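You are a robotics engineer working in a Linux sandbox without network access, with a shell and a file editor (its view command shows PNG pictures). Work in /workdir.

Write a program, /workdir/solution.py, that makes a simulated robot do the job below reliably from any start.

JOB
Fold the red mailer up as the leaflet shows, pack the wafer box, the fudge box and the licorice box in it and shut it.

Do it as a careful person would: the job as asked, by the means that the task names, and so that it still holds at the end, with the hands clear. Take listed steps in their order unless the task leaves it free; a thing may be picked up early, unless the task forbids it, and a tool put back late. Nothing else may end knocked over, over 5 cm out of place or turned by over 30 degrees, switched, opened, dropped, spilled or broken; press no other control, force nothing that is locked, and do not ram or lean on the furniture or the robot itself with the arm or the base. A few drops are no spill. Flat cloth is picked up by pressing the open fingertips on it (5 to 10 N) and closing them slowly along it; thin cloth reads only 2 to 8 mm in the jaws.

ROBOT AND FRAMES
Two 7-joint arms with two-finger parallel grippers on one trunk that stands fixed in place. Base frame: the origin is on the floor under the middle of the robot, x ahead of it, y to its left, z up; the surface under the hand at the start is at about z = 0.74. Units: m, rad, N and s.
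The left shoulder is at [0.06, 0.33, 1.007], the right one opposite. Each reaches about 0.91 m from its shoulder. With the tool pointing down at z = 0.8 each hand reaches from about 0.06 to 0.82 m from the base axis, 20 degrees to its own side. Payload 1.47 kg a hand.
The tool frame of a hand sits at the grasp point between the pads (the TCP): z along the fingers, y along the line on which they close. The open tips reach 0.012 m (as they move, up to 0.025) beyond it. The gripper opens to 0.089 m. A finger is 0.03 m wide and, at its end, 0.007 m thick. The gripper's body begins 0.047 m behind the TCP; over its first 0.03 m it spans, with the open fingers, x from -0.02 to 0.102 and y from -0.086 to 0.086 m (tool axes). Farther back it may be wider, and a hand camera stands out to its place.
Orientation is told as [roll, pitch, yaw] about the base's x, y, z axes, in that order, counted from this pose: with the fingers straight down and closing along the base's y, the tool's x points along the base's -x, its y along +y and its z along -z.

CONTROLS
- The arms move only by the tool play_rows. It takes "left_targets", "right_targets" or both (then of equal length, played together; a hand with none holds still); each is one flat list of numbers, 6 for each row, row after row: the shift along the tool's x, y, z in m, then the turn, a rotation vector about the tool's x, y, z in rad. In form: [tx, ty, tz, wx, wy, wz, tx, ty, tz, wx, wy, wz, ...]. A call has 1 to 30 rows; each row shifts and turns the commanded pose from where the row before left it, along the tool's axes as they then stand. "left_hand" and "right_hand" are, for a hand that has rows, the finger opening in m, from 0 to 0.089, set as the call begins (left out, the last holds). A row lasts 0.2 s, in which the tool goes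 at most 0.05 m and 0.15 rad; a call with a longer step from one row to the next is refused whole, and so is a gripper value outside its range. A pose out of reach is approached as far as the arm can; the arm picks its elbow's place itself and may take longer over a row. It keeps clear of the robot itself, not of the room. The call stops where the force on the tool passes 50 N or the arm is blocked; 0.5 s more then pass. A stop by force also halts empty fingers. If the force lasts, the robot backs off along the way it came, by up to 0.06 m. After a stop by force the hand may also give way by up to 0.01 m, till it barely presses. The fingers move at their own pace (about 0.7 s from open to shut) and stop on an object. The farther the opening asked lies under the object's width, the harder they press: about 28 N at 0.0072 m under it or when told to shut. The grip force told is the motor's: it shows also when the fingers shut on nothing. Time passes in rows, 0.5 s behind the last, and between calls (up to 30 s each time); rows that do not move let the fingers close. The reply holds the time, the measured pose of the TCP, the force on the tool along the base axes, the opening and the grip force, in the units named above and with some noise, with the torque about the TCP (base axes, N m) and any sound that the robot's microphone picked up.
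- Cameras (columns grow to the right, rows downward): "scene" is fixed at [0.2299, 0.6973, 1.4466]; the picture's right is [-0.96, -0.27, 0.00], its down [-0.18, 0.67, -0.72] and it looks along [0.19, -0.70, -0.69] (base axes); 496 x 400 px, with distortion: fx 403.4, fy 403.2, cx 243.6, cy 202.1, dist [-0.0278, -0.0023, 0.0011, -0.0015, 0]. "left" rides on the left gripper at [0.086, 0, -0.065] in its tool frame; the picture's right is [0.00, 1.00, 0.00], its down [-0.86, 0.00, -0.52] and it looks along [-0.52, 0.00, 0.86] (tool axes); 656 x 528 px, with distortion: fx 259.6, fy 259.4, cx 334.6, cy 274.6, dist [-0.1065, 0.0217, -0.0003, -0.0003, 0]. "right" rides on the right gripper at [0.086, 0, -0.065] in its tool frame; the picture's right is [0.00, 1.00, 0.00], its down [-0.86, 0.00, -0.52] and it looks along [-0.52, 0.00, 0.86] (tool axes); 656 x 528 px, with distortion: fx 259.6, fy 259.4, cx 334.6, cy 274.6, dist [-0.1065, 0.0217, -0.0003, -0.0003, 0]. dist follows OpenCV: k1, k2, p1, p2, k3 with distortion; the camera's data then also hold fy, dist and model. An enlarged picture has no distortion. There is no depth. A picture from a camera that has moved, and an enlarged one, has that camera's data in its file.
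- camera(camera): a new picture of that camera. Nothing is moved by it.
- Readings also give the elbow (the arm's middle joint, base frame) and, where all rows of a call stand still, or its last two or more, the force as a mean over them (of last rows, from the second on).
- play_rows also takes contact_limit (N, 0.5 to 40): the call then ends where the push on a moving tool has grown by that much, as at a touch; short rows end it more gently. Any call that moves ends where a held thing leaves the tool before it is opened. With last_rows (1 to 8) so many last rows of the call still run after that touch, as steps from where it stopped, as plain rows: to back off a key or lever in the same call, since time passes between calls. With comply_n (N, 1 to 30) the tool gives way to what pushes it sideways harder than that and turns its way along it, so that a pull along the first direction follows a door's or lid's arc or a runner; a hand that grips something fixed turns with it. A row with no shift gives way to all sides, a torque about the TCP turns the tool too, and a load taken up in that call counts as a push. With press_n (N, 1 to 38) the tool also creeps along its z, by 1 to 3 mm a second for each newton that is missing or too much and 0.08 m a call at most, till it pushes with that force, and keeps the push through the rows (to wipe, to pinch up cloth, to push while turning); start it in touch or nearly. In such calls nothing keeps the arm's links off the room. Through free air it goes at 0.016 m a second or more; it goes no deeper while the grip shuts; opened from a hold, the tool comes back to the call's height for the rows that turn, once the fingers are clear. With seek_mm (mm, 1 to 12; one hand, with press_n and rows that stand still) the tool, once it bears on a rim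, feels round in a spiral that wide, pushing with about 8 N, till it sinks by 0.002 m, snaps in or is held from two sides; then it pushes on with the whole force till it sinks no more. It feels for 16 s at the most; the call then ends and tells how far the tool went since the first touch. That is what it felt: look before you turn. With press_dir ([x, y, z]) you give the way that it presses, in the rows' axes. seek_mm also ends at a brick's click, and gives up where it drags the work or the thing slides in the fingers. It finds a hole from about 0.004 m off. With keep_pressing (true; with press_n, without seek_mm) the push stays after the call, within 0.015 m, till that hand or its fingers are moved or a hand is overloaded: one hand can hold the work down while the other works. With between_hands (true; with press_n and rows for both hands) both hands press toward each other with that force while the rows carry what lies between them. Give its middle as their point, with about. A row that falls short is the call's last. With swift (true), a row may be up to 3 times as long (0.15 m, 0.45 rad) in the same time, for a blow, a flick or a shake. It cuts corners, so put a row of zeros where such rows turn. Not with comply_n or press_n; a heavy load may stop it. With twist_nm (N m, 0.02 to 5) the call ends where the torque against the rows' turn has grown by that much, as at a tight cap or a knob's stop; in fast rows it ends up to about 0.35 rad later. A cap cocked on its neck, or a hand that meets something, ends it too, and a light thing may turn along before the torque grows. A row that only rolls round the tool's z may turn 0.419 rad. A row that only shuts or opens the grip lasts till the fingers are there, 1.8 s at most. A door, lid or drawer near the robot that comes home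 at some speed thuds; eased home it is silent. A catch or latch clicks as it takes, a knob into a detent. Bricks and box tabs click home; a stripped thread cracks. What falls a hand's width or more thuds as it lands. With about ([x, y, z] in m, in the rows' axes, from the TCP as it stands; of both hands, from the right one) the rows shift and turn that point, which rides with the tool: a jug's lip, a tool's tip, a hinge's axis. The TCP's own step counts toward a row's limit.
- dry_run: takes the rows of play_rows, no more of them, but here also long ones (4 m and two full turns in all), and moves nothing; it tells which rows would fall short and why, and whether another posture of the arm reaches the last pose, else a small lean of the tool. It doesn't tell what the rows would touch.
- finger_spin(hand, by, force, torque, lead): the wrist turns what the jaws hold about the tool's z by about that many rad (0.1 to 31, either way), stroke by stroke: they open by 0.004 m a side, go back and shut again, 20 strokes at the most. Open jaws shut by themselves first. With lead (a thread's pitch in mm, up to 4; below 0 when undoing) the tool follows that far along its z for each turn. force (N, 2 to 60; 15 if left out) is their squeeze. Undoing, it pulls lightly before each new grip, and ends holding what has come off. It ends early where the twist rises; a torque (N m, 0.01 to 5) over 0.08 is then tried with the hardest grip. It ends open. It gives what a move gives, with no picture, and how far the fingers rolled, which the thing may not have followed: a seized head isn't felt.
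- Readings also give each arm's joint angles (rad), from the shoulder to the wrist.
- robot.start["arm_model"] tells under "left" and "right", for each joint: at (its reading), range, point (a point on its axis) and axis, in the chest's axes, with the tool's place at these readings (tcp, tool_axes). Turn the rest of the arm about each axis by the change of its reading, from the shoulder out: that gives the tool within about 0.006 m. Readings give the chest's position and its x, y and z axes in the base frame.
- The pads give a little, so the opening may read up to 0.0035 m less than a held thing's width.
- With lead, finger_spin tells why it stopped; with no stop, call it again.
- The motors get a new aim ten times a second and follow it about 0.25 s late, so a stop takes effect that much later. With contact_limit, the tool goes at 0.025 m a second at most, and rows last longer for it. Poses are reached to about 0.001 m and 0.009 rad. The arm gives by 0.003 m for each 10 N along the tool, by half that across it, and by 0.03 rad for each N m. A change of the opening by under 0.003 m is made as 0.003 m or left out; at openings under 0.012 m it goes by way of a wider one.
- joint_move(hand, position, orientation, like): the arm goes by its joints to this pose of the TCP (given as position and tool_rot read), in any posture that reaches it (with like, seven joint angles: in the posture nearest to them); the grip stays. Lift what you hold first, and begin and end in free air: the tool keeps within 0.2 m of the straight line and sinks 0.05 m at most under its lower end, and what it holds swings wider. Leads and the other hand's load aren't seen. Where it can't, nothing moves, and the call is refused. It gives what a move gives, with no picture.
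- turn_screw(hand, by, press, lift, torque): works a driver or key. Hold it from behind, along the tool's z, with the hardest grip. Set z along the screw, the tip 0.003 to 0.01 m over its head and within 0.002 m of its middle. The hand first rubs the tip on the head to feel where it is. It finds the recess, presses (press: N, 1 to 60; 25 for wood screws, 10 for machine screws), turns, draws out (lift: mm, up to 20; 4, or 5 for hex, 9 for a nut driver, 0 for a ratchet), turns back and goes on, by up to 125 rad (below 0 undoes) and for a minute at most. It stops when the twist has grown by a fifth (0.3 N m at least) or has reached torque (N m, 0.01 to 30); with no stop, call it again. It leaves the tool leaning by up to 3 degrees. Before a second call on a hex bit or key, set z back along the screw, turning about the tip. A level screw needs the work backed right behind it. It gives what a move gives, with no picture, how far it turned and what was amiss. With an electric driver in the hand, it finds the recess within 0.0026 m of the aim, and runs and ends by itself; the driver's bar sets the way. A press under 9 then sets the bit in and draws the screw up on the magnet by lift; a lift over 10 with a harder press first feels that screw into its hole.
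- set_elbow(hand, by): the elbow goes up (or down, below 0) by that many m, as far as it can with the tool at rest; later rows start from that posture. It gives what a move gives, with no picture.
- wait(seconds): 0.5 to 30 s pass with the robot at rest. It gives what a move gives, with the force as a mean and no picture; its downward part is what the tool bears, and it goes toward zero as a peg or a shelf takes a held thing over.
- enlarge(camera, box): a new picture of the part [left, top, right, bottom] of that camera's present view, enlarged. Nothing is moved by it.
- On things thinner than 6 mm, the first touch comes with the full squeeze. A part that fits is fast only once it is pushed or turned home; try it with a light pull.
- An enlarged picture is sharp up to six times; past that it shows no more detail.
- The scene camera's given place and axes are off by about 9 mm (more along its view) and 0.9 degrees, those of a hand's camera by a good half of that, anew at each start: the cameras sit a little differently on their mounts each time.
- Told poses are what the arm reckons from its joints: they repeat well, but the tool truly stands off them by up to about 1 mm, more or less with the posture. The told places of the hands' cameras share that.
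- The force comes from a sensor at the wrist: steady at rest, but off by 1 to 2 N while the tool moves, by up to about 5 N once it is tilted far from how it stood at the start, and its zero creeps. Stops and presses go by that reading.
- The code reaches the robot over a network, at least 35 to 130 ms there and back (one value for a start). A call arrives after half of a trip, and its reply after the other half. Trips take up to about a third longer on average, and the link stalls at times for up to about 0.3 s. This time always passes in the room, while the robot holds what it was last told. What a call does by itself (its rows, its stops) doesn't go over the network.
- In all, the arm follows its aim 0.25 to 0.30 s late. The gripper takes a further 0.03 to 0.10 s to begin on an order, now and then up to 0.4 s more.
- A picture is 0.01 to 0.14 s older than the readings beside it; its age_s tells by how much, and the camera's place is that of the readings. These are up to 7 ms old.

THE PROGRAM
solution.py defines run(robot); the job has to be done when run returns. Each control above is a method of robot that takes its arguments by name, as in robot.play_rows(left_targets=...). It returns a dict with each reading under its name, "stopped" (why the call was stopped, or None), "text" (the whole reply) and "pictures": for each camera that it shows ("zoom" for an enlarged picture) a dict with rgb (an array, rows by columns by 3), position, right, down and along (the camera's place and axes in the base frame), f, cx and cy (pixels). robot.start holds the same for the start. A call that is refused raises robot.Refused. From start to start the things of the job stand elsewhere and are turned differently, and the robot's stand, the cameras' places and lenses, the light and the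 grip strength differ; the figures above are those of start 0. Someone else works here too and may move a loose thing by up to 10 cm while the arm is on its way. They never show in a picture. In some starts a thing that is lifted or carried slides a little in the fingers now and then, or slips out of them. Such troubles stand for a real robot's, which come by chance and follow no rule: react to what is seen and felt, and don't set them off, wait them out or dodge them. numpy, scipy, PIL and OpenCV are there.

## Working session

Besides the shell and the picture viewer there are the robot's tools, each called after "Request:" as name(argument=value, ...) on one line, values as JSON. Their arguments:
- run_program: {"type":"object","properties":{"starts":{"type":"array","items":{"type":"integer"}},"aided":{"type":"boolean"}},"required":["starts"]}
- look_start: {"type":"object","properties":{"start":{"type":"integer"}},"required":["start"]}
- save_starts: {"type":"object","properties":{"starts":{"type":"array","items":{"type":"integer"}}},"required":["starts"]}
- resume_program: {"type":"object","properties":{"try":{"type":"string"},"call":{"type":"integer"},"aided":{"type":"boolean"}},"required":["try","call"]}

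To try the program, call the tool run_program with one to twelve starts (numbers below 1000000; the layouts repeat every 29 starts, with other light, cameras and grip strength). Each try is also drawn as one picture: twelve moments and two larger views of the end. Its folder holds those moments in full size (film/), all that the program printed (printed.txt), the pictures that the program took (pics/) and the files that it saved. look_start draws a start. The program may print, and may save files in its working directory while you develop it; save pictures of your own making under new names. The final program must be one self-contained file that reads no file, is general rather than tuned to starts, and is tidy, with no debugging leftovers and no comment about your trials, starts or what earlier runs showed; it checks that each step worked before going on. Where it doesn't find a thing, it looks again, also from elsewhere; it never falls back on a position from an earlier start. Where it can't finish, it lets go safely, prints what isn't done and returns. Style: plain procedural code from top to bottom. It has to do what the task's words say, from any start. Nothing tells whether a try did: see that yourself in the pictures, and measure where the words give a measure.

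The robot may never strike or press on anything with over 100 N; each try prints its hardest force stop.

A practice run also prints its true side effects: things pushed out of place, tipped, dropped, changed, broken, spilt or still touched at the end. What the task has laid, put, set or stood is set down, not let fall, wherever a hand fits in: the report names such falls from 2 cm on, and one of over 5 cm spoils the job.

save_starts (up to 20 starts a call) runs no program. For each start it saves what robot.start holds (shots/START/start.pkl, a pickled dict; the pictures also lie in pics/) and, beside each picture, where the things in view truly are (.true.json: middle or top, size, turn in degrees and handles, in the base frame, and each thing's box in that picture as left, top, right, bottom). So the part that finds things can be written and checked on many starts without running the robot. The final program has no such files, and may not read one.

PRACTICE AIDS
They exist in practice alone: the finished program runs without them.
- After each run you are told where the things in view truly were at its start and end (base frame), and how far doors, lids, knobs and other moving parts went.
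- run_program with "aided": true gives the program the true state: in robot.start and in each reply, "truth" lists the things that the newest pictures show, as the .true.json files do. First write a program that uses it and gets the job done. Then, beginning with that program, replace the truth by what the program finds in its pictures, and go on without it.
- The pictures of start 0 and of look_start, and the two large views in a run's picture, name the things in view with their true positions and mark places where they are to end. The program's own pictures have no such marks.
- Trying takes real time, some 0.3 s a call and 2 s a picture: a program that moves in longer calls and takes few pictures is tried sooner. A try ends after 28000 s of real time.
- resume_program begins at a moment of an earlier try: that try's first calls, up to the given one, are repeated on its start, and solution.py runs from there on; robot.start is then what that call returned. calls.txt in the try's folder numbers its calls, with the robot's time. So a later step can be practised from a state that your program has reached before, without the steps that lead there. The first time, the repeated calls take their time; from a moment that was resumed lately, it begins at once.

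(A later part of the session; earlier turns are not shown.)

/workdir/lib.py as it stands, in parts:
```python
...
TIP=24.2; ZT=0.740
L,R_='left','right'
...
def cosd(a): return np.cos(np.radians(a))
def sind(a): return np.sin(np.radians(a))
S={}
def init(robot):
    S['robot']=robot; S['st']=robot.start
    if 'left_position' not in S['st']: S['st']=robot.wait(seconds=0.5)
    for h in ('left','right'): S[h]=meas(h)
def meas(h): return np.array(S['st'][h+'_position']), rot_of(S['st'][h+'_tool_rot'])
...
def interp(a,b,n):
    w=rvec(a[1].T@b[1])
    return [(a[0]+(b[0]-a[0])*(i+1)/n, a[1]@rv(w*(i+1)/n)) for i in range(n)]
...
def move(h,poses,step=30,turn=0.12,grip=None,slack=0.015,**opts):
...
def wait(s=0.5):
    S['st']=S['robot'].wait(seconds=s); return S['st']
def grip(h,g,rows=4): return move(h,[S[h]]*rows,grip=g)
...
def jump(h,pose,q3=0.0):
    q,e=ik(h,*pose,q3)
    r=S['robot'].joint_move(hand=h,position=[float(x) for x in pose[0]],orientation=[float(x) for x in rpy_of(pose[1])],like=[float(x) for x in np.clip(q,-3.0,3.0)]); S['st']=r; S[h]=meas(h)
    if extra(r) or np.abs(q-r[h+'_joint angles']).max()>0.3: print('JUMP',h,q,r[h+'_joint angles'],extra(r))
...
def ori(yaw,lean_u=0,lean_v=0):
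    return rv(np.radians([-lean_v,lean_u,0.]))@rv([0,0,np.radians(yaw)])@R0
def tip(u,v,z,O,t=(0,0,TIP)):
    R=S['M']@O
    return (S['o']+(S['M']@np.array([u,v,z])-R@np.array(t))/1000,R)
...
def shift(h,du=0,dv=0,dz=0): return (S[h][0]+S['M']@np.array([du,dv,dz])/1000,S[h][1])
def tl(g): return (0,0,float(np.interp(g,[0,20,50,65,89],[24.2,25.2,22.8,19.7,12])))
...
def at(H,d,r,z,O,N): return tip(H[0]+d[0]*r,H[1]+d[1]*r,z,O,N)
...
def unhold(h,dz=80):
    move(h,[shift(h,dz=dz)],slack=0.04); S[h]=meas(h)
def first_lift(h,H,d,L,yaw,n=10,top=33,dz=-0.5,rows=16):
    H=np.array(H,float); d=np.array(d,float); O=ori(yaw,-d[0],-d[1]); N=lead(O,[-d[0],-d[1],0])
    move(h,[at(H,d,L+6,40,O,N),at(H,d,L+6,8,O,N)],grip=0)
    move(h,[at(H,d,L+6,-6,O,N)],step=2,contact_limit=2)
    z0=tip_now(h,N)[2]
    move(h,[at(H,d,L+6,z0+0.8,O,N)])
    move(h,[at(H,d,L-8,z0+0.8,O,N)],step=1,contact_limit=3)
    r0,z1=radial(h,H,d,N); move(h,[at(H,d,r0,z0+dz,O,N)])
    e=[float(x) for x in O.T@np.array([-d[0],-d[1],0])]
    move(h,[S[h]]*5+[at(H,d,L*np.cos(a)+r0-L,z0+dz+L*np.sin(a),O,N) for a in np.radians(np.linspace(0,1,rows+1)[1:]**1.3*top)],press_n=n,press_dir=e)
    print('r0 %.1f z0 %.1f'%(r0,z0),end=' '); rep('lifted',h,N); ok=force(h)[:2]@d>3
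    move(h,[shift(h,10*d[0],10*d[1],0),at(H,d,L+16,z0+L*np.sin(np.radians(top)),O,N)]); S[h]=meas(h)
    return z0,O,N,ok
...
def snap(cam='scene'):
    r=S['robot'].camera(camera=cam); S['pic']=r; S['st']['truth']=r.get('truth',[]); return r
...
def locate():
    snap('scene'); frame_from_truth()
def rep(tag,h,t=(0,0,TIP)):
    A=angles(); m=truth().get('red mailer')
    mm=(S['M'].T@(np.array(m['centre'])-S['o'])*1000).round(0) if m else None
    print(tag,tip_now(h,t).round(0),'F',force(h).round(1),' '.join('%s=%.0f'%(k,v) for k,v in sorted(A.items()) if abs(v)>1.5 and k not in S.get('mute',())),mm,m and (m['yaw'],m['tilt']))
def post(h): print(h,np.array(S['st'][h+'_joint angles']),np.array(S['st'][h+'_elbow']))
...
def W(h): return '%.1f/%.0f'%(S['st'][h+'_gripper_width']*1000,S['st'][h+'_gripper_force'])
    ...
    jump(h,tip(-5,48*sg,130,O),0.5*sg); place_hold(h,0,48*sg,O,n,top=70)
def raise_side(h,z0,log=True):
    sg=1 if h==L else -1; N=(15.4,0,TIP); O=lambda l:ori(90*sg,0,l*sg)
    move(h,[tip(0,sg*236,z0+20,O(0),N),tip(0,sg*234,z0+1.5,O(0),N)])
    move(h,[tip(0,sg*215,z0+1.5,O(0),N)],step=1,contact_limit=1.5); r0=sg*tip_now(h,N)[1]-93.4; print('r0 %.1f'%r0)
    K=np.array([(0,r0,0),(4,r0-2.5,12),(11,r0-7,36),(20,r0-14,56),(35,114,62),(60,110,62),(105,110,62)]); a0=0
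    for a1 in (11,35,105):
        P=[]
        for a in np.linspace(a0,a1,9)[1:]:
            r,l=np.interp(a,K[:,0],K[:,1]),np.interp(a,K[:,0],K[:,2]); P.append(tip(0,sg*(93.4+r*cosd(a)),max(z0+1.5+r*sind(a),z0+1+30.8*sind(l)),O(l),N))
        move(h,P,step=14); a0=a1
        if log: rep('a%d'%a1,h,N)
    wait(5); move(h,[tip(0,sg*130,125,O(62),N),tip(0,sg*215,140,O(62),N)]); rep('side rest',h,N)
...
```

Request:
resume_program(try="057_start4", call=75, aided=true)

```text
start 4: the program ran to its end; ended at 297 s after 55 calls; force stops 0; side effects: treat box is still touched; treat box right front ear is still touched; picture: runs/058_start4/film.png
truly, at the start (base frame, m): red mailer middle [0.41, 0.077, 0.741], turned -91.0 degrees; wafer box middle [0.384, -0.244, 0.758], turned 83.0 degrees; red mailer inside top [0.414, 0.077, 0.743], turned -91.0 degrees; fudge box middle [0.469, -0.247, 0.759], turned 88.0 degrees; licorice box middle [0.554, -0.25, 0.758], turned 93.0 degrees; red mailer back wall middle [0.493, 0.075, 0.741], turned to -0.0 degrees (shut 90.0, open 0.0); treat board middle [0.469, -0.247, 0.744], turned 88.0 degrees; red mailer left back ear middle [0.495, 0.187, 0.741], turned to 0.0 degrees (shut 90.0, open 0.0); red mailer left outer wall middle [0.413, 0.202, 0.741], turned to -0.0 degrees (shut 90.0, open 0.0); red mailer lid middle [0.575, 0.073, 0.741], turned to -0.0 degrees (shut 90.0, open 0.0); red mailer front wall middle [0.328, 0.079, 0.741], turned to 0.0 degrees (shut 90.0, open 0.0); red mailer right back ear middle [0.489, -0.038, 0.741], turned to 0.0 degrees (shut 90.0, open 0.0); red mailer right outer wall middle [0.407, -0.048, 0.741], turned to -0.0 degrees (shut 90.0, open 0.0); red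 mailer left wall top middle [0.414, 0.237, 0.741], turned to -0.0 degrees (shut 90.0, open 0.0); red mailer left lid wing middle [0.577, 0.178, 0.741], turned to 0.0 degrees (shut 90.0, open 0.0); red mailer left front ear middle [0.331, 0.191, 0.741], turned to -0.0 degrees (shut 90.0, open 0.0)
truly, at the end (base frame, m): red mailer middle [0.426, 0.132, 0.741], turned -93.0 degrees; red mailer inside top [0.43, 0.132, 0.743], turned -93.0 degrees; fudge box middle [0.469, -0.247, 0.759], turned 88.0 degrees; licorice box middle [0.554, -0.25, 0.758], turned 93.0 degrees; red mailer right front ear middle [0.393, 0.046, 0.771], turned to 95.6 degrees (shut 90.0, open 0.0); red mailer right back ear middle [0.452, 0.043, 0.773], turned to 95.7 degrees (shut 90.0, open 0.0); red mailer front wall middle [0.375, 0.135, 0.773], turned to 90.3 degrees (shut 90.0, open 0.0); red mailer back wall middle [0.479, 0.129, 0.773], turned to 86.6 degrees (shut 90.0, open 0.0); red mailer right outer wall middle [0.42, 0.007, 0.742], turned to 0.0 degrees (shut 90.0, open 0.0); red mailer right wall top middle [0.418, -0.028, 0.742], turned to -0.0 degrees (shut 90.0, open 0.0); red mailer lid middle [0.485, 0.129, 0.854], turned to -0.8 degrees (shut 90.0, open 0.0); red mailer right lid wing middle [0.48, 0.024, 0.854], turned to -1.3 degrees (shut 90.0, open 0.0); red mailer left front ear middle [0.402, 0.221, 0.771], turned to 96.5 degrees (shut 90.0, open 0.0); red mailer left back ear middle [0.461, 0.219, 0.773], turned to 93.9 degrees (shut 90.0, open 0.0); red mailer right inner wall middle [0.416, -0.062, 0.742], turned to 0.1 degrees (shut 90.0, open 0.0); red mailer left lid wing middle [0.491, 0.234, 0.854], turned to -1.4 degrees (shut 90.0, open 0.0)
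truly, parts that move: red mailer back wall turns from 90 (shut) to 0 (open) degrees: -0 at the start, -0 to 146 on the way, 86.6 at the end; red mailer left back ear turns from 90 (shut) to 0 (open) degrees: 0 at the start, -22.7 to 163.2 on the way, 93.9 at the end; red mailer left outer wall turns from 90 (shut) to 0 (open) degrees: -0 at the start, -0 to 0.5 on the way, 0 at the end; red mailer lid turns from 90 (shut) to 0 (open) degrees: -0 at the start, -1.1 to 10.4 on the way, -0.8 at the end; red mailer front wall turns from 90 (shut) to 0 (open) degrees: 0 at the start, 0 to 147.8 on the way, 90.3 at the end; red mailer right back ear turns from 90 (shut) to 0 (open) degrees: 0 at the start, -22.7 to 166.2 on the way, 95.7 at the end; red mailer right outer wall turns from 90 (shut) to 0 (open) degrees: -0 at the start, -0 to 0.5 on the way, 0 at the end; red mailer left wall top turns from 90 (shut) to 0 (open) degrees: -0 at the start, -0 to -0 on the way, -0 at the end
frame 0.423 0.132 -2.9
left [-0.1   0.13  0.46  2.65  0.19  0.24 -2.88] [0.15 0.32 1.29]
frame 0.424 0.132 -3.0
right [ 0.71  0.23 -0.54  2.36  1.46  1.06 -2.44] [ 0.16 -0.28  1.28]
g32.9/1 [ 39. -80.  24.] F [ 3.8 -2.6 -2.8] Lbe=-10 Lfe=-16 Rbe=117 Rfe=-16 back=90 front=87 [0. 0. 1.] (-93.0, 0)
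g23.3/0 [ 42. -73.  25.] F [ 2.1 -1.5 -1.2] Lbe=-10 Lfe=-16 Rbe=138 Rfe=-16 back=93 front=87 [0. 0. 1.] (-93.0, 0)
g15.5/1 [ 47. -72.  25.] F [ 2.5 -0.8 -0.2] Lbe=-10 Lfe=-16 Rbe=152 Rfe=-16 back=90 front=87 [0. 0. 1.] (-93.0, 0)
g9.6/2 [ 49. -71.  24.] F [ 0.8 -1.6  0.7] Lbe=-10 Lfe=-16 Rbe=166 Rfe=-16 Rw=-3 back=93 front=87 [0. 0. 1.] (-93.0, 0)
shut 9.6/2 [ 49. -71.  24.] F [ 1.2 -1.5  0.9] Lbe=-10 Lfe=-16 Rbe=166 Rfe=-16 Rw=-3 back=93 front=87 [0. 0. 1.] (-93.0, 0)
rest [  40. -174.   50.] F [ 2.  -0.4 -1.6] Lbe=-10 Lfe=-16 Rbe=96 back=87 front=87 [ 0. -1.  1.] (-94.0, 0)
g34.0/1 [-38. -80.  24.] F [ 0.1 -2.7 -1.7] Lbe=-10 Lfe=-16 Rbe=96 Rfe=120 back=87 front=90 [ 0. -1.  1.] (-94.0, 0)
g24.1/1 [-41. -74.  24.] F [ 2.4 -1.4 -2.1] Lbe=-10 Lfe=-16 Rbe=96 Rfe=137 back=86 front=89 [ 1. -1.  1.] (-93.0, 0)
g16.3/1 [-45. -72.  24.] F [ 2.6 -1.6 -1. ] Lbe=-10 Lfe=-16 Rbe=96 Rfe=152 back=86 front=88 [ 1. -1.  1.] (-93.0, 0)
g9.2/1 [-48. -71.  24.] F [ 2.8  0.3 -1.7] Lbe=-10 Lfe=-16 Rbe=96 Rfe=166 back=86 front=88 [ 1. -1.  1.] (-93.0, 0)
shut 9.6/1 [-48. -72.  24.] F [ 2.4  0.1 -1.7] Lbe=-10 Lfe=-16 Rbe=96 Rfe=166 back=86 front=88 [ 2. -1.  1.] (-93.0, 0)
rest [ -38. -204.  139.] F [ 2.3 -0.5 -1.6] Lbe=-10 Lfe=-16 Rbe=96 Rfe=96 back=86 front=85 [ 2. -1.  1.] (-93.0, 0)
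right [ 0.73 -0.22 -0.45  2.7   1.37  0.83 -2.34] [ 0.06 -0.36  1.3 ]
[-5.54  2.52 28.3 ]
right [ 1.15  0.49 -0.29  2.09  0.35  0.42 -2.36] [ 0.15 -0.17  1.24]
frame 0.425 0.132 -2.8
left [-0.46  0.41  0.01  2.03  0.83  1.4  -2.52] [0.21 0.4  1.25]
shut 10.4/3 [49. 72. 24.] F [-1.6  0.5  0.4] Lbe=163 Lfe=-16 Lw=-2 Rbe=96 Rfe=96 back=92 front=87 [0. 0. 1.] (-93.0, 0)
shut 9.6/0 [-48.  71.  23.] F [ 1.3  1.6 -0.5] Lbe=94 Lfe=168 Rbe=96 Rfe=96 back=87 front=90 [1. 0. 1.] (-93.0, 0)
rest [-38. 203. 140.] F [-0.1  1.1 -0.2] Lbe=94 Lfe=96 Rbe=96 Rfe=96 back=87 front=90 [1. 0. 1.] (-93.0, 0)
left [-0.55  0.1  -0.02  2.33  0.74  1.46 -2.58] [0.13 0.37 1.29]
[-2.48 -4.53 26.3 ]
```

```bash
cd /workdir && tail -1 runs/058_start4/calls.txt && cat > e1.py <<'E'
def roll_side(h,log=True):
    sg=1 if h==L else -1; O=ori(180,-27,0)
    P=lambda w,z,g:tip(5,sg*(w+g/2),z,O,tl(g))
    jump(h,P(200,150,54),0.3*sg); post(h)
    for g,pts in ((54,[(195,95),(100,108),(66,108)]),(54,[(52,95),(48,76),(48,56)]),(44,[(52,38)]),(30,[(66,28)]),(18,[(78,22)]),(8,[(86,20)]*4)):
        move(h,[P(w,z,g) for w,z in pts],step=10,grip=g)
        if log: rep('g%d '%g+W(h),h,tl(g))
def run(robot):
    init(robot); locate(); S['mute']=('Rbe','Rfe'); h=L
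    jump(h,tip(0,245,90,ori(90,0,-1)),0); post(h)
    for k in range(3):
        z0,O,N,ok=first_lift(h,(0,160),(0,1),67,90,n=7,top=40,rows=16)
        if ok: break
    raise_side(h,z0); post(h); roll_side(h)
    grip(h,2,6); rep('g2 '+W(h),h)
    snap(h); grip(h,30); rep('open',h); move(h,[shift(h,du=-40,dz=90)]); snap(h); rep('away',h)
E
cat lib.py e1.py > solution.py
```

```text
130 297.1 s camera
```

Request:
resume_program(try="058_start4", call=130, aided=true)

```text
start 4: the program ran to its end; ended at 356 s after 28 calls; force stops 0; side effects: treat box is still touched; treat box right front ear is still touched; picture: runs/059_start4/film.png
truly, at the start (base frame, m): red mailer middle [0.41, 0.077, 0.741], turned -91.0 degrees; wafer box middle [0.384, -0.244, 0.758], turned 83.0 degrees; red mailer inside top [0.414, 0.077, 0.743], turned -91.0 degrees; fudge box middle [0.469, -0.247, 0.759], turned 88.0 degrees; licorice box middle [0.554, -0.25, 0.758], turned 93.0 degrees; red mailer back wall middle [0.493, 0.075, 0.741], turned to -0.0 degrees (shut 90.0, open 0.0); treat board middle [0.469, -0.247, 0.744], turned 88.0 degrees; red mailer left back ear middle [0.495, 0.187, 0.741], turned to 0.0 degrees (shut 90.0, open 0.0); red mailer left outer wall middle [0.413, 0.202, 0.741], turned to -0.0 degrees (shut 90.0, open 0.0); red mailer lid middle [0.575, 0.073, 0.741], turned to -0.0 degrees (shut 90.0, open 0.0); red mailer front wall middle [0.328, 0.079, 0.741], turned to 0.0 degrees (shut 90.0, open 0.0); red mailer right back ear middle [0.489, -0.038, 0.741], turned to 0.0 degrees (shut 90.0, open 0.0); red mailer right outer wall middle [0.407, -0.048, 0.741], turned to -0.0 degrees (shut 90.0, open 0.0); red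 mailer left wall top middle [0.414, 0.237, 0.741], turned to -0.0 degrees (shut 90.0, open 0.0); red mailer left lid wing middle [0.577, 0.178, 0.741], turned to 0.0 degrees (shut 90.0, open 0.0); red mailer left front ear middle [0.331, 0.191, 0.741], turned to -0.0 degrees (shut 90.0, open 0.0)
truly, at the end (base frame, m): red mailer middle [0.427, 0.132, 0.741], turned -93.0 degrees; red mailer inside top [0.431, 0.132, 0.743], turned -93.0 degrees; fudge box middle [0.469, -0.247, 0.759], turned 88.0 degrees; licorice box middle [0.554, -0.25, 0.758], turned 93.0 degrees; red mailer right front ear middle [0.393, 0.046, 0.771], turned to 95.7 degrees (shut 90.0, open 0.0); red mailer right back ear middle [0.454, 0.043, 0.774], turned to 95.7 degrees (shut 90.0, open 0.0); red mailer front wall middle [0.375, 0.135, 0.773], turned to 90.4 degrees (shut 90.0, open 0.0); red mailer back wall middle [0.481, 0.129, 0.773], turned to 84.3 degrees (shut 90.0, open 0.0); red mailer right outer wall middle [0.42, 0.008, 0.742], turned to 0.0 degrees (shut 90.0, open 0.0); red mailer left inner wall middle [0.432, 0.238, 0.811], turned to 71.7 degrees (shut 90.0, open 0.0); red mailer left wall top middle [0.434, 0.265, 0.794], turned to 30.3 degrees (shut 90.0, open 0.0); red mailer left front ear middle [0.403, 0.224, 0.771], turned to 89.4 degrees (shut 90.0, open 0.0); red mailer right wall top middle [0.418, -0.027, 0.742], turned to -0.0 degrees (shut 90.0, open 0.0); red mailer left lid wing middle [0.495, 0.234, 0.854], turned to -1.4 degrees (shut 90.0, open 0.0); red mailer left outer wall middle [0.433, 0.245, 0.766], turned to 51.3 degrees (shut 90.0, open 0.0); red mailer lid middle [0.489, 0.129, 0.854], turned to 0.1 degrees (shut 90.0, open 0.0)
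truly, parts that move: red mailer back wall turns from 90 (shut) to 0 (open) degrees: -0 at the start, -0 to 92.7 on the way, 84.3 at the end; red mailer left back ear turns from 90 (shut) to 0 (open) degrees: 0 at the start, -9.9 to 163.2 on the way, 89.6 at the end; red mailer left outer wall turns from 90 (shut) to 0 (open) degrees: -0 at the start, -0 to 90.5 on the way, 51.3 at the end; red mailer lid turns from 90 (shut) to 0 (open) degrees: -0 at the start, -1.4 to 1.5 on the way, 0.1 at the end; red mailer front wall turns from 90 (shut) to 0 (open) degrees: 0 at the start, 0 to 92.6 on the way, 90.4 at the end; red mailer right back ear turns from 90 (shut) to 0 (open) degrees: 0 at the start, -9.9 to 166.2 on the way, 95.7 at the end; red mailer right outer wall turns from 90 (shut) to 0 (open) degrees: -0 at the start, -0 to -0 on the way, 0 at the end; red mailer left wall top turns from 90 (shut) to 0 (open) degrees: -0 at the start, -0 to 58.6 on the way, 30.3 at the end
frame 0.426 0.132 -3.1
left [-0.12 -0.11  0.01  2.52 -0.03  0.73 -1.72] [0.08 0.33 1.3 ]
r0 66.8 z0 0.2 lifted [  0. 216.  42.] F [-0.2  5.6  1.5] Lfe=96 Linner=15 Louter=3 Ltop=16 back=87 front=90 [0. 0. 1.] (-93.0, 0)
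r0 133.4
a11 [  2. 221.  27.] F [-1.5  7.9  1.8] Lfe=96 Linner=10 Ltop=12 back=87 front=90 [0. 0. 1.] (-93.0, 0)
a35 [  1. 187.  67.] F [0.9 2.5 0.8] Lbe=94 Linner=50 Louter=2 Ltop=16 back=87 front=90 [1. 0. 1.] (-93.0, 0)
a105 [  0.  65. 107.] F [0.8 1.6 1.7] Lbe=94 Lfe=96 Linner=76 Louter=70 Ltop=17 back=87 front=90 [1. 0. 1.] (-93.0, 0)
side rest [ -0. 215. 139.] F [-0.1  1.1  0. ] Lbe=94 Lfe=96 Linner=43 Ltop=6 back=87 front=90 [1. 0. 1.] (-93.0, 0)
left [-0.66  0.33  0.07  2.13  0.77  1.52 -2.6 ] [0.18 0.41 1.27]
left [-0.34 -0.52  0.33  2.86  0.57  0.36 -0.57] [-0.03  0.28  1.29]
g54 54.0/0 [  6.  93. 109.] F [-0.9  0.7  0.3] Lbe=94 Lfe=96 Linner=58 Louter=79 Ltop=10 back=87 front=90 [1. 0. 1.] (-93.0, 0)
g54 54.0/0 [ 6. 74. 57.] F [-0.   0.3  1.4] Lbe=94 Lfe=96 Linner=102 Louter=87 Ltop=15 back=84 front=90 [1. 0. 1.] (-93.0, 0)
g44 44.4/1 [ 6. 73. 39.] F [-0.5  0.6  1.4] Lbe=94 Lfe=96 Linner=119 Louter=90 Ltop=15 back=84 front=90 [1. 0. 1.] (-93.0, 0)
g30 30.0/1 [ 6. 80. 30.] F [ 0.4 -0.7  1.1] Lbe=90 Lfe=93 Linner=137 Louter=90 Ltop=15 back=84 front=90 [1. 0. 1.] (-93.0, 0)
g18 18.5/2 [ 6. 86. 24.] F [ 0.5 -1.9  2.1] Lbe=90 Lfe=90 Linner=127 Louter=90 Ltop=40 back=84 front=90 [1. 0. 1.] (-93.0, 0)
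g8 10.7/8 [ 6. 89. 21.] F [-0.5  0.4  5.8] Lbe=90 Lfe=90 Linner=123 Louter=90 Ltop=54 back=84 front=90 [1. 0. 1.] (-93.0, 0)
g2 9.2/19 [ 6. 90. 21.] F [2.1 1.5 3.2] Lbe=90 Lfe=90 Linner=121 Louter=90 Ltop=59 back=84 front=90 [1. 0. 1.] (-93.0, 0)
open [ 5. 90. 22.] F [-1.3 -0.5  0. ] Lbe=90 Lfe=90 Linner=119 Louter=90 Ltop=48 back=84 front=90 [1. 0. 1.] (-93.0, 0)
away [-35.  90. 111.] F [-0.6  0.2  0. ] Lfe=89 Linner=72 Louter=51 Ltop=30 back=84 front=90 [1. 0. 1.] (-93.0, 0)
```

```bash
cd /workdir && grep -n "" runs/059_start4/calls.txt | sed -n 130,140p | tr '\n' ';' && python3 - <<'E'
s=open('lib.py').read()
s=s.replace("def first_lift(h,H,d,L,yaw,n=10,top=33,dz=-0.5,rows=16):","def first_lift(h,H,d,L,yaw,n=10,top=33,dz=-0.5,rows=16,stay=False):")
s=s.replace("    move(h,[shift(h,10*d[0],10*d[1],0),at(H,d,L+16","    if stay and ok: return z0,O,N,ok\n    move(h,[shift(h,10*d[0],10*d[1],0),at(H,d,L+16")
a=s.index('def raise_side')
s=s[:a]+'''def raise_side(h,log=True):
    sg=1 if h==L else -1; N=(15.4,0,TIP); N2=(-15.4,0,TIP); O=lambda l:ori(90*sg,0,l*sg); u=-16
    for k in range(3):
        z0,_,_,ok=first_lift(h,(u,160*sg),(0,sg),64,90*sg,n=7,top=40,rows=16,stay=True)
        if ok: break
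    else: return
    P=lambda v,z,l,n=N:tip(u,sg*v,z,O(l),n)
    for k in ((200,40,0),(191,36,30),(186,38,60)):
        move(h,[P(*k)],step=8,slack=0.04)
        if log: rep('t%d'%k[2],h,N)
    for A in ((30,45),(60,75,90)):
        move(h,[P(93.4+np.interp(a,[20,90],[100,112])*cosd(a),1.5+np.interp(a,[20,90],[100,112])*sind(a),62) for a in A],step=14,slack=0.04)
        if log: rep('a%d'%A[-1],h,N)
    for F in ((28,),(45,60),(75,95)):
        move(h,[P(93.4-22*sind(f)+1.5*cosd(f),64.5+22*cosd(f)+1.5*sind(f),62,N2) for f in F],step=8,slack=0.04)
        if log: rep('f%d'%F[-1],h,N2)
    wait(5); move(h,[P(75,110,62,N2),P(110,150,62,N2),P(215,150,62,N2)],slack=0.04); S[h]=meas(h); rep('side rest',h,N)
def roll_side(h,log=True):
    sg=1 if h==L else -1; O=ori(180,-27,0)
    P=lambda w,z,g:tip(5,sg*(w+g/2),z,O,tl(g))
    jump(h,P(180,150,54),0.3*sg); post(h)
    for g,pts in ((54,[(170,75),(125,85),(90,92),(66,90)]),(54,[(54,76),(48,56)]),(44,[(52,38)]),(30,[(66,28)]),(18,[(78,22)]),(10,[(85,20)]*3)):
        move(h,[P(w,z,g) for w,z in pts],step=10,grip=g)
        if log: rep('g%d '%g+W(h),h,tl(g))
'''
open('lib.py','w').write(s)
E
cat > e1.py <<'E'
def run(robot):
    init(robot); locate(); S['mute']=('Rbe','Rfe'); h=L
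    raise_side(h); post(h); roll_side(h)
    grip(h,4,6); rep('g4 '+W(h),h)
    snap(h); grip(h,30); rep('open',h); move(h,[shift(h,du=-40,dz=90)]); snap(h); rep('away',h)
E
cat lib.py e1.py > solution.py
```

```text
130:130 297.1 s camera;131:131 297.2 s camera;132:132 299.1 s joint_move;133:133 300.6 s play_rows;134:134 302.5 s play_rows;135:135 303.5 s play_rows;136:136 306.2 s play_rows;137:137 307.1 s play_rows;138:138 312.0 s play_rows;139:139 313.1 s play_rows;140:140 314.2 s play_rows;
```

Request:
resume_program(try="059_start4", call=132, aided=true)

```text
start 4: the program ran to its end; ended at 353 s after 29 calls; force stops 0; side effects: treat box is still touched; treat box right front ear is still touched; picture: runs/060_start4/film.png
truly, at the start (base frame, m): red mailer middle [0.41, 0.077, 0.741], turned -91.0 degrees; wafer box middle [0.384, -0.244, 0.758], turned 83.0 degrees; red mailer inside top [0.414, 0.077, 0.743], turned -91.0 degrees; fudge box middle [0.469, -0.247, 0.759], turned 88.0 degrees; licorice box middle [0.554, -0.25, 0.758], turned 93.0 degrees; red mailer back wall middle [0.493, 0.075, 0.741], turned to -0.0 degrees (shut 90.0, open 0.0); treat board middle [0.469, -0.247, 0.744], turned 88.0 degrees; red mailer left back ear middle [0.495, 0.187, 0.741], turned to 0.0 degrees (shut 90.0, open 0.0); red mailer left outer wall middle [0.413, 0.202, 0.741], turned to -0.0 degrees (shut 90.0, open 0.0); red mailer lid middle [0.575, 0.073, 0.741], turned to -0.0 degrees (shut 90.0, open 0.0); red mailer front wall middle [0.328, 0.079, 0.741], turned to 0.0 degrees (shut 90.0, open 0.0); red mailer right back ear middle [0.489, -0.038, 0.741], turned to 0.0 degrees (shut 90.0, open 0.0); red mailer right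 outer wall middle [0.407, -0.048, 0.741], turned to -0.0 degrees (shut 90.0, open 0.0); red mailer left wall top middle [0.414, 0.237, 0.741], turned to -0.0 degrees (shut 90.0, open 0.0); red mailer left lid wing middle [0.577, 0.178, 0.741], turned to 0.0 degrees (shut 90.0, open 0.0); red mailer left front ear middle [0.331, 0.191, 0.741], turned to -0.0 degrees (shut 90.0, open 0.0)
truly, at the end (base frame, m): red mailer middle [0.427, 0.132, 0.741], turned -93.0 degrees; red mailer inside top [0.431, 0.132, 0.743], turned -93.0 degrees; fudge box middle [0.469, -0.247, 0.759], turned 88.0 degrees; licorice box middle [0.554, -0.25, 0.758], turned 93.0 degrees; red mailer right front ear middle [0.393, 0.046, 0.771], turned to 95.6 degrees (shut 90.0, open 0.0); red mailer right back ear middle [0.453, 0.043, 0.773], turned to 95.7 degrees (shut 90.0, open 0.0); red mailer front wall middle [0.375, 0.135, 0.773], turned to 90.1 degrees (shut 90.0, open 0.0); red mailer back wall middle [0.48, 0.13, 0.773], turned to 86.2 degrees (shut 90.0, open 0.0); red mailer right outer wall middle [0.42, 0.008, 0.742], turned to 0.0 degrees (shut 90.0, open 0.0); red mailer left wall top middle [0.432, 0.223, 0.806], turned to 73.4 degrees (shut 90.0, open 0.0); red mailer left inner wall middle [0.431, 0.215, 0.776], turned to 99.0 degrees (shut 90.0, open 0.0); red mailer left outer wall middle [0.432, 0.226, 0.773], turned to 89.3 degrees (shut 90.0, open 0.0); red mailer left lid wing middle [0.492, 0.234, 0.854], turned to -1.4 degrees (shut 90.0, open 0.0); red mailer right wall top middle [0.418, -0.027, 0.742], turned to -0.0 degrees (shut 90.0, open 0.0); red mailer lid middle [0.486, 0.129, 0.854], turned to -0.7 degrees (shut 90.0, open 0.0); red mailer right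 lid wing middle [0.481, 0.024, 0.854], turned to -1.3 degrees (shut 90.0, open 0.0)
truly, parts that move: red mailer back wall turns from 90 (shut) to 0 (open) degrees: -0 at the start, -0 to 86.6 on the way, 86.2 at the end; red mailer left back ear turns from 90 (shut) to 0 (open) degrees: 0 at the start, 0 to 94.2 on the way, 89.4 at the end; red mailer left outer wall turns from 90 (shut) to 0 (open) degrees: -0 at the start, -0.1 to 90.6 on the way, 89.3 at the end; red mailer lid turns from 90 (shut) to 0 (open) degrees: -0 at the start, -0.8 to -0 on the way, -0.7 at the end; red mailer front wall turns from 90 (shut) to 0 (open) degrees: 0 at the start, 0 to 90.3 on the way, 90.1 at the end; red mailer right back ear turns from 90 (shut) to 0 (open) degrees: 0 at the start, 0 to 95.7 on the way, 95.7 at the end; red mailer right outer wall turns from 90 (shut) to 0 (open) degrees: -0 at the start, -0 to -0 on the way, 0 at the end; red mailer left wall top turns from 90 (shut) to 0 (open) degrees: -0 at the start, -0 to 98.6 on the way, 73.4 at the end
frame 0.426 0.132 -3.1
r0 64.5 z0 0.2 lifted [-16. 214.  40.] F [-1.   5.7  1.4] Lfe=96 Linner=15 Louter=4 Ltop=15 back=87 front=90 [0. 0. 1.] (-93.0, 0)
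t0 [-15. 204.  45.] F [-5.9 14.6 12.7] Lfe=96 Linner=38 Ltop=10 back=87 front=90 [0. 0. 1.] (-93.0, 0)
t30 [-16. 188.  35.] F [-1.   1.2 -0.2] Lfe=96 Linner=28 Louter=8 Ltop=14 back=86 front=90 [1. 0. 1.] (-93.0, 0)
t60 [-16. 183.  37.] F [ 0.2  1.1 -0.6] Lfe=96 Linner=23 Louter=12 Ltop=11 back=86 front=90 [1. 0. 1.] (-93.0, 0)
a45 [-17. 165.  75.] F [ 0.4  1.9 -0.2] Lfe=96 Linner=23 Louter=34 Ltop=11 back=86 front=90 [1. 0. 1.] (-93.0, 0)
a90 [-17.  91. 113.] F [0.  1.7 0.2] Lbe=94 Lfe=96 Linner=24 Louter=77 Ltop=11 back=86 front=90 [1. 0. 1.] (-93.0, 0)
f28 [-17.  83.  85.] F [-0.5  3.5  0.4] Lbe=94 Lfe=96 Linner=24 Louter=91 Ltop=14 back=86 front=90 [1. 0. 1.] (-93.0, 0)
f60 [-17.  74.  78.] F [0.1 4.6 2.4] Lbe=94 Lfe=96 Linner=34 Louter=91 Ltop=33 back=86 front=90 [1. 0. 1.] (-93.0, 0)
f95 [-17.  68.  65.] F [0.2 2.3 3.4] Lbe=94 Lfe=96 Linner=33 Louter=91 Ltop=66 back=86 front=90 [1. 0. 1.] (-93.0, 0)
side rest [-16. 198. 176.] F [-0.   0.7 -0.1] Lbe=94 Lfe=96 Linner=16 back=86 front=90 [1. 0. 1.] (-93.0, 0)
left [-0.48  0.2  -0.11  2.2   0.8   1.6  -2.57] [0.15 0.38 1.28]
left [-0.25 -0.53  0.29  2.87  0.48  0.34 -0.44] [-0.04  0.29  1.28]
g54 54.0/0 [ 5. 93. 90.] F [-0.4  0.6  0.5] Lbe=94 Lfe=96 Linner=19 Louter=90 Ltop=47 back=86 front=90 [1. 0. 1.] (-93.0, 0)
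g54 54.0/0 [ 5. 74. 56.] F [-1.1  0.3  1.2] Lbe=94 Lfe=96 Linner=30 Louter=90 Ltop=83 back=86 front=90 [1. 0. 1.] (-93.0, 0)
g44 45.1/1 [ 5. 74. 38.] F [-0.1 -0.1  1.3] Lbe=92 Lfe=96 Linner=35 Louter=90 Ltop=98 back=86 front=90 [1. 0. 1.] (-93.0, 0)
g30 30.3/1 [ 4. 81. 28.] F [ 0.3 -1.3  0.3] Lbe=91 Lfe=95 Linner=55 Louter=90 Ltop=99 back=86 front=90 [1. 0. 1.] (-93.0, 0)
g18 24.4/14 [ 5. 83. 26.] F [-9.5 -3.7 23.1] Lbe=89 Lfe=91 Linner=63 Louter=89 Ltop=98 back=86 front=90 [1. 0. 1.] (-93.0, 0)
g10 23.7/21 [ 5. 84. 26.] F [-14.3  -5.4  37.8] Lbe=89 Lfe=89 Linner=67 Louter=89 Ltop=95 back=86 front=90 [1. 0. 1.] (-93.0, 0)
g4 23.3/20 [ 5. 84. 27.] F [-14.1  -4.9  37.9] Lbe=89 Lfe=89 Linner=69 Louter=89 Ltop=94 back=86 front=90 [1. 0. 1.] (-93.0, 0)
open [ 5. 86. 27.] F [-0.6  0.4  0.1] Lbe=89 Lfe=89 Linner=99 Louter=89 Ltop=73 back=86 front=90 [1. 0. 1.] (-93.0, 0)
away [-36.  89. 110.] F [-0.6  0.3 -0.1] Lfe=89 Linner=99 Louter=89 Ltop=73 back=86 front=90 [1. 0. 1.] (-93.0, 0)
```

```bash
cd /workdir && tail -12 runs/060_start4/calls.txt | tr '\n' ';'
cat > e1.py <<'E'
def run(robot):
    init(robot); locate(); S['mute']=('Rbe','Rfe','Lbe','Lfe'); h=L; sg=1; O=ori(180,-27,0)
    P=lambda w,z,g:tip(5,sg*(w+g/2),z,O,tl(g))
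    for g,w,z in ((22,73,28),(14,81,30),(8,86,31),(3,88.5,31)):
        move(h,[P(w,z,g)]*3,grip=g); rep('g%d '%g+W(h),h,tl(g))
    for z in (29,27,25):
        move(h,[P(88.5,z,3)]); rep('z%d '%z+W(h),h)
    snap(h); grip(h,30); rep('open',h); move(h,[shift(h,du=-40,dz=90)]); snap(h); rep('away',h)
E
cat lib.py e1.py > solution.py
```

```text
150 334.4 s joint_move;151 339.2 s play_rows;152 340.9 s play_rows;153 342.2 s play_rows;154 343.3 s play_rows;155 344.7 s play_rows;156 346.0 s play_rows;157 347.8 s play_rows;158 348.0 s camera;159 350.9 s play_rows;160 353.1 s play_rows;161 353.2 s camera;
```

Request:
resume_program(try="060_start4", call=154, aided=true)

```text
start 4: the program ran to its end; ended at 357 s after 12 calls; force stops 0; side effects: treat box is still touched; treat box right front ear is still touched; picture: runs/061_start4/film.png
truly, at the start (base frame, m): red mailer middle [0.41, 0.077, 0.741], turned -91.0 degrees; wafer box middle [0.384, -0.244, 0.758], turned 83.0 degrees; red mailer inside top [0.414, 0.077, 0.743], turned -91.0 degrees; fudge box middle [0.469, -0.247, 0.759], turned 88.0 degrees; licorice box middle [0.554, -0.25, 0.758], turned 93.0 degrees; red mailer back wall middle [0.493, 0.075, 0.741], turned to -0.0 degrees (shut 90.0, open 0.0); treat board middle [0.469, -0.247, 0.744], turned 88.0 degrees; red mailer left back ear middle [0.495, 0.187, 0.741], turned to 0.0 degrees (shut 90.0, open 0.0); red mailer left outer wall middle [0.413, 0.202, 0.741], turned to -0.0 degrees (shut 90.0, open 0.0); red mailer lid middle [0.575, 0.073, 0.741], turned to -0.0 degrees (shut 90.0, open 0.0); red mailer front wall middle [0.328, 0.079, 0.741], turned to 0.0 degrees (shut 90.0, open 0.0); red mailer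 right back ear middle [0.489, -0.038, 0.741], turned to 0.0 degrees (shut 90.0, open 0.0); red mailer right outer wall middle [0.407, -0.048, 0.741], turned to -0.0 degrees (shut 90.0, open 0.0); red mailer left wall top middle [0.414, 0.237, 0.741], turned to -0.0 degrees (shut 90.0, open 0.0); red mailer left lid wing middle [0.577, 0.178, 0.741], turned to 0.0 degrees (shut 90.0, open 0.0); red mailer left front ear middle [0.331, 0.191, 0.741], turned to -0.0 degrees (shut 90.0, open 0.0)
truly, at the end (base frame, m): red mailer middle [0.428, 0.133, 0.741], turned -94.0 degrees; red mailer inside top [0.432, 0.133, 0.743], turned -94.0 degrees; fudge box middle [0.469, -0.247, 0.759], turned 88.0 degrees; licorice box middle [0.554, -0.25, 0.758], turned 93.0 degrees; red mailer right front ear middle [0.393, 0.047, 0.771], turned to 95.3 degrees (shut 90.0, open 0.0); red mailer right back ear middle [0.452, 0.043, 0.772], turned to 95.7 degrees (shut 90.0, open 0.0); red mailer front wall middle [0.377, 0.136, 0.773], turned to 90.3 degrees (shut 90.0, open 0.0); red mailer back wall middle [0.48, 0.129, 0.773], turned to 88.4 degrees (shut 90.0, open 0.0); red mailer right outer wall middle [0.42, 0.008, 0.742], turned to 0.1 degrees (shut 90.0, open 0.0); red mailer left wall top middle [0.434, 0.223, 0.805], turned to 82.0 degrees (shut 90.0, open 0.0); red mailer left lid wing middle [0.49, 0.234, 0.854], turned to -1.4 degrees (shut 90.0, open 0.0); red mailer left inner wall middle [0.434, 0.219, 0.775], turned to 97.2 degrees (shut 90.0, open 0.0); red mailer right wall top middle [0.417, -0.027, 0.742], turned to -0.0 degrees (shut 90.0, open 0.0); red mailer left outer wall middle [0.434, 0.226, 0.773], turned to 89.6 degrees (shut 90.0, open 0.0);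 red mailer lid middle [0.483, 0.129, 0.854], turned to -0.7 degrees (shut 90.0, open 0.0); red mailer right lid wing middle [0.477, 0.024, 0.854], turned to -1.3 degrees (shut 90.0, open 0.0)
truly, parts that move: red mailer back wall turns from 90 (shut) to 0 (open) degrees: -0 at the start, -0 to 88.4 on the way, 88.4 at the end; red mailer left back ear turns from 90 (shut) to 0 (open) degrees: 0 at the start, 0 to 94.2 on the way, 89.5 at the end; red mailer left outer wall turns from 90 (shut) to 0 (open) degrees: -0 at the start, -0.1 to 90.6 on the way, 89.6 at the end; red mailer lid turns from 90 (shut) to 0 (open) degrees: -0 at the start, -0.8 to -0 on the way, -0.7 at the end; red mailer front wall turns from 90 (shut) to 0 (open) degrees: 0 at the start, 0 to 90.3 on the way, 90.3 at the end; red mailer right back ear turns from 90 (shut) to 0 (open) degrees: 0 at the start, 0 to 95.7 on the way, 95.7 at the end; red mailer right outer wall turns from 90 (shut) to 0 (open) degrees: -0 at the start, -0 to 0.1 on the way, 0.1 at the end; red mailer left wall top turns from 90 (shut) to 0 (open) degrees: -0 at the start, -0 to 98.6 on the way, 82 at the end
frame 0.427 0.132 -3.2
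g22 24.1/5 [ 4. 83. 28.] F [-3.4 -3.   1.3] Linner=64 Louter=89 Ltop=98 back=86 front=90 [0. 0. 1.] (-93.0, 0)
g14 19.2/12 [ 4. 86. 29.] F [-1.7 -4.3 -0.8] Linner=85 Louter=89 Ltop=82 back=86 front=90 [0. 0. 1.] (-93.0, 0)
g8 10.4/8 [ 4. 90. 30.] F [-4.9 -1.2  4.8] Linner=109 Louter=90 Ltop=69 back=86 front=90 [0. 0. 1.] (-93.0, 0)
g3 9.2/13 [ 4. 91. 30.] F [-1.3 -1.4 -7.4] Linner=109 Louter=90 Ltop=71 back=86 front=90 [-0.  1.  2.] (-93.0, 0)
z29 9.6/14 [ 5. 91. 30.] F [-3.7  1.1  1.9] Linner=107 Louter=90 Ltop=73 back=86 front=90 [1. 1. 1.] (-94.0, 0)
z27 9.6/15 [ 6. 91. 29.] F [-10.    2.8  15.6] Linner=101 Louter=90 Ltop=79 back=86 front=90 [1. 1. 1.] (-94.0, 0)
TEXT heard: click
z25 9.6/15 [ 6. 91. 28.] F [-10.3   3.3  20.1] Linner=99 Louter=90 Ltop=82 back=88 front=90 [1. 1. 1.] (-94.0, 0)
open [ 6. 91. 28.] F [-0.6  0.2  0.1] Linner=97 Louter=90 Ltop=82 back=88 front=90 [1. 1. 1.] (-94.0, 0)
away [-35.  92. 115.] F [-0.4  0.4 -0.2] Linner=97 Louter=90 Ltop=82 back=88 front=90 [1. 1. 1.] (-94.0, 0)
```

```bash
cd /workdir
python3 - <<'E'
s=open('lib.py').read()
s=s.replace("for k in ((200,40,0),(191,36,30),(186,38,60)):","for k in ((199,50,0),(189,40,30),(186,38,60)):")
a=s.index('def roll_side')
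s=s[:a]+'''def roll_side(h,log=True):
    sg=1 if h==L else -1; O=ori(180,-27,0)
    P=lambda w,z,g:tip(5,sg*(w+g/2),z,O,tl(g))
    jump(h,P(180,150,54),0.3*sg); post(h)
    for g,pts in ((54,[(170,75),(125,85),(90,92),(66,90)]),(54,[(54,76),(48,56)]),(44,[(52,38)]),(30,[(66,28)]),(22,[(73,28)]*2),(14,[(81,30)]*2),(8,[(86,31)]*3),(3,[(88.5,31)]*3)):
        move(h,[P(w,z,g) for w,z in pts],step=10,grip=g)
        if log: rep('g%d '%g+W(h),h,tl(g))
    for z in (28,26,24,22):
        r=move(h,[P(88.5,z,3)]); rep('z%d '%z+W(h),h)
        if 'click' in r['text']: print({k:v for k,v in r.items() if k not in('text','truth','pictures') and not k.startswith(('left','right'))}); return True
'''
open('lib.py','w').write(s)
E
cat > e1.py <<'E'
def run(robot):
    init(robot); locate(); S['mute']=('Lbe','Lfe','Louter'); h=R_
    unhold(R_,130); move(R_,[shift(R_,dv=-150)]); jump(h,tip(-16,-245,90,ori(-90,0,1)),-0.7); post(h); locate()
    raise_side(h); post(h); roll_side(h); post(h)
    grip(h,30); rep('open',h); move(h,[shift(h,du=-40,dz=90)]); snap(h); rep('away',h)
E
cat lib.py e1.py > solution.py; sed -n 160,164p runs/061_start4/calls.txt
```

```text
160 350.2 s play_rows
161 351.1 s play_rows
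162 352.0 s play_rows
163 352.1 s camera
164 354.6 s play_rows
```

Request:
resume_program(try="061_start4", call=162, aided=true)

```text
start 4: the program ran to its end; ended at 425 s after 42 calls; force stops 0; side effects: treat box left side is still touched; treat box left inner is still touched; picture: runs/062_start4/film.png
truly, at the start (base frame, m): red mailer middle [0.41, 0.077, 0.741], turned -91.0 degrees; wafer box middle [0.384, -0.244, 0.758], turned 83.0 degrees; red mailer inside top [0.414, 0.077, 0.743], turned -91.0 degrees; fudge box middle [0.469, -0.247, 0.759], turned 88.0 degrees; licorice box middle [0.554, -0.25, 0.758], turned 93.0 degrees; red mailer back wall middle [0.493, 0.075, 0.741], turned to -0.0 degrees (shut 90.0, open 0.0); treat board middle [0.469, -0.247, 0.744], turned 88.0 degrees; red mailer left back ear middle [0.495, 0.187, 0.741], turned to 0.0 degrees (shut 90.0, open 0.0); red mailer left outer wall middle [0.413, 0.202, 0.741], turned to -0.0 degrees (shut 90.0, open 0.0); red mailer lid middle [0.575, 0.073, 0.741], turned to -0.0 degrees (shut 90.0, open 0.0); red mailer front wall middle [0.328, 0.079, 0.741], turned to 0.0 degrees (shut 90.0, open 0.0); red mailer right back ear middle [0.489, -0.038, 0.741], turned to 0.0 degrees (shut 90.0, open 0.0); red mailer right outer wall middle [0.407, -0.048, 0.741], turned to -0.0 degrees (shut 90.0, open 0.0); red mailer left wall top middle [0.414, 0.237, 0.741], turned to -0.0 degrees (shut 90.0, open 0.0); red mailer left lid wing middle [0.577, 0.178, 0.741], turned to 0.0 degrees (shut 90.0, open 0.0); red mailer left front ear middle [0.331, 0.191, 0.741], turned to -0.0 degrees (shut 90.0, open 0.0)
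truly, at the end (base frame, m): red mailer middle [0.429, 0.135, 0.742], turned -93.0 degrees; wafer box middle [0.384, -0.244, 0.758], turned 83.0 degrees; red mailer inside top [0.433, 0.134, 0.743], turned -93.0 degrees; fudge box middle [0.469, -0.247, 0.759], turned 88.0 degrees; licorice box middle [0.554, -0.25, 0.758], turned 93.0 degrees; red mailer left inner wall middle [0.435, 0.221, 0.775], turned to 97.8 degrees (shut 90.0, open 0.0); red mailer left outer wall middle [0.435, 0.228, 0.773], turned to 89.7 degrees (shut 90.0, open 0.0); red mailer left wall top middle [0.435, 0.225, 0.805], turned to 82.5 degrees (shut 90.0, open 0.0); red mailer left front ear middle [0.406, 0.226, 0.771], turned to 89.5 degrees (shut 90.0, open 0.0); red mailer left back ear middle [0.464, 0.223, 0.772], turned to 89.5 degrees (shut 90.0, open 0.0); red mailer left lid wing middle [0.491, 0.236, 0.854], turned to -1.3 degrees (shut 90.0, open 0.0); red mailer front wall middle [0.378, 0.138, 0.773], turned to 90.4 degrees (shut 90.0, open 0.0); red mailer right front ear middle [0.396, 0.046, 0.771], turned to 89.7 degrees (shut 90.0, open 0.0); red mailer right lid wing middle [0.479, 0.027, 0.854], turned to -1.3 degrees (shut 90.0, open 0.0); red mailer back wall middle [0.482, 0.132, 0.773], turned to 88.7 degrees (shut 90.0, open 0.0); red mailer right back ear middle [0.454, 0.043, 0.772], turned to 89.6 degrees (shut 90.0, open 0.0)
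truly, parts that move: red mailer back wall turns from 90 (shut) to 0 (open) degrees: -0 at the start, -0 to 88.7 on the way, 88.7 at the end; red mailer left back ear turns from 90 (shut) to 0 (open) degrees: 0 at the start, 0 to 91.2 on the way, 89.5 at the end; red mailer left outer wall turns from 90 (shut) to 0 (open) degrees: -0 at the start, -0 to 90.4 on the way, 89.7 at the end; red mailer lid turns from 90 (shut) to 0 (open) degrees: -0 at the start, -0.8 to -0 on the way, -0.8 at the end; red mailer front wall turns from 90 (shut) to 0 (open) degrees: 0 at the start, 0 to 90.4 on the way, 90.4 at the end; red mailer right back ear turns from 90 (shut) to 0 (open) degrees: 0 at the start, 0 to 95.7 on the way, 89.6 at the end; red mailer right outer wall turns from 90 (shut) to 0 (open) degrees: -0 at the start, -0.5 to 0.2 on the way, 0.1 at the end; red mailer left wall top turns from 90 (shut) to 0 (open) degrees: -0 at the start, -0 to 98.6 on the way, 82.5 at the end
frame 0.428 0.133 -3.8
right [ 1.08 -0.05 -0.5   2.44 -0.06  0.75 -0.88] [ 0.1  -0.31  1.3 ]
frame 0.430 0.132 -3.1
r0 65.7 z0 0.2 lifted [ -16. -190.   41.] F [0.1 0.1 0.1] Linner=98 Ltop=82 Rfe=95 back=88 front=90 [-1.  1.  2.] (-93.0, 0)
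r0 64.6 z0 0.2 lifted [ -17. -185.   41.] F [-0.3 -0.1 -0.3] Linner=98 Ltop=83 Rfe=95 back=88 front=90 [-1.  2.  2.] (-93.0, 0)
r0 63.8 z0 0.4 lifted [ -16. -185.   41.] F [0.1 0.1 0.5] Linner=98 Ltop=83 Rfe=95 back=89 front=90 [-1.  3.  2.] (-93.0, 0)
right [ 0.94  0.07 -0.38  2.49  0.03  0.6  -0.99] [ 0.12 -0.29  1.3 ]
right [ 0.94 -0.21 -0.22  2.54 -0.73  0.57  1.34] [ 0.06 -0.34  1.3 ]
g54 53.6/0 [  4. -93.  90.] F [-0.7 -0.1 -1.4] Linner=98 Ltop=83 Rbe=96 Rfe=95 back=89 front=90 [-1.  3.  2.] (-93.0, 0)
g54 53.6/0 [  6. -76.  58.] F [-0.2 -5.   2. ] Linner=98 Ltop=83 Rbe=96 Rfe=95 front=90 [1. 4. 4.] (-92.0, 1)
g44 43.7/0 [  7. -76.  40.] F [-0. -5.  2.] Linner=98 Ltop=83 Rbe=96 Rfe=95 front=90 [1. 4. 4.] (-92.0, 1)
g30 29.6/0 [  5. -81.  29.] F [-0.3 -0.  -1.1] Linner=98 Ltop=83 Rbe=96 Rfe=95 front=90 [-0.  2.  2.] (-93.0, 0)
g22 21.5/0 [  5. -84.  28.] F [-0.1  0.1 -1.1] Linner=98 Ltop=83 Rbe=96 Rfe=95 front=90 [-0.  3.  2.] (-93.0, 0)
g14 14.1/0 [  5. -89.  30.] F [-0.2 -0.  -1.3] Linner=98 Ltop=83 Rbe=95 Rfe=95 front=90 [-0.  3.  2.] (-93.0, 0)
g8 7.8/0 [  5. -91.  32.] F [-0.2  0.2 -1.1] Linner=98 Ltop=83 Rbe=88 Rfe=89 front=90 [-1.  3.  2.] (-93.0, 0)
g3 3.3/21 [  5. -90.  31.] F [-0.4  2.7 -1. ] Linner=98 Ltop=83 Rbe=89 Rfe=89 front=90 [-0.  2.  2.] (-93.0, 0)
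z28 3.3/21 [  5. -89.  30.] F [-1.2  2.1  1.9] Linner=98 Ltop=82 Rbe=89 Rfe=89 front=90 [-0.  2.  2.] (-93.0, 0)
z26 3.3/21 [  5. -89.  30.] F [-0.8  1.1  5.4] Linner=98 Ltop=82 Rbe=89 Rfe=89 front=90 [-0.  2.  2.] (-93.0, 0)
z24 3.3/21 [  5. -88.  30.] F [-1.7  0.7  8.7] Linner=98 Ltop=82 Rbe=90 Rfe=90 front=90 [-0.  2.  2.] (-93.0, 0)
z22 3.0/22 [  5. -88.  30.] F [-2.6 -0.  12. ] Linner=98 Ltop=82 Rbe=90 Rfe=90 front=90 [-0.  2.  2.] (-93.0, 0)
right [ 1.05  0.35 -0.18  2.23 -0.88  0.41  1.73] [ 0.14 -0.21  1.26]
open [  5. -88.  30.] F [-0.4  0.1 -1.1] Linner=98 Ltop=82 Rbe=90 Rfe=90 front=90 [-0.  3.  2.] (-93.0, 0)
away [-36. -90. 111.] F [-0.2 -0.1 -1.1] Linner=98 Ltop=82 Rbe=90 Rfe=90 back=89 front=90 [-1.  3.  2.] (-93.0, 0)
```

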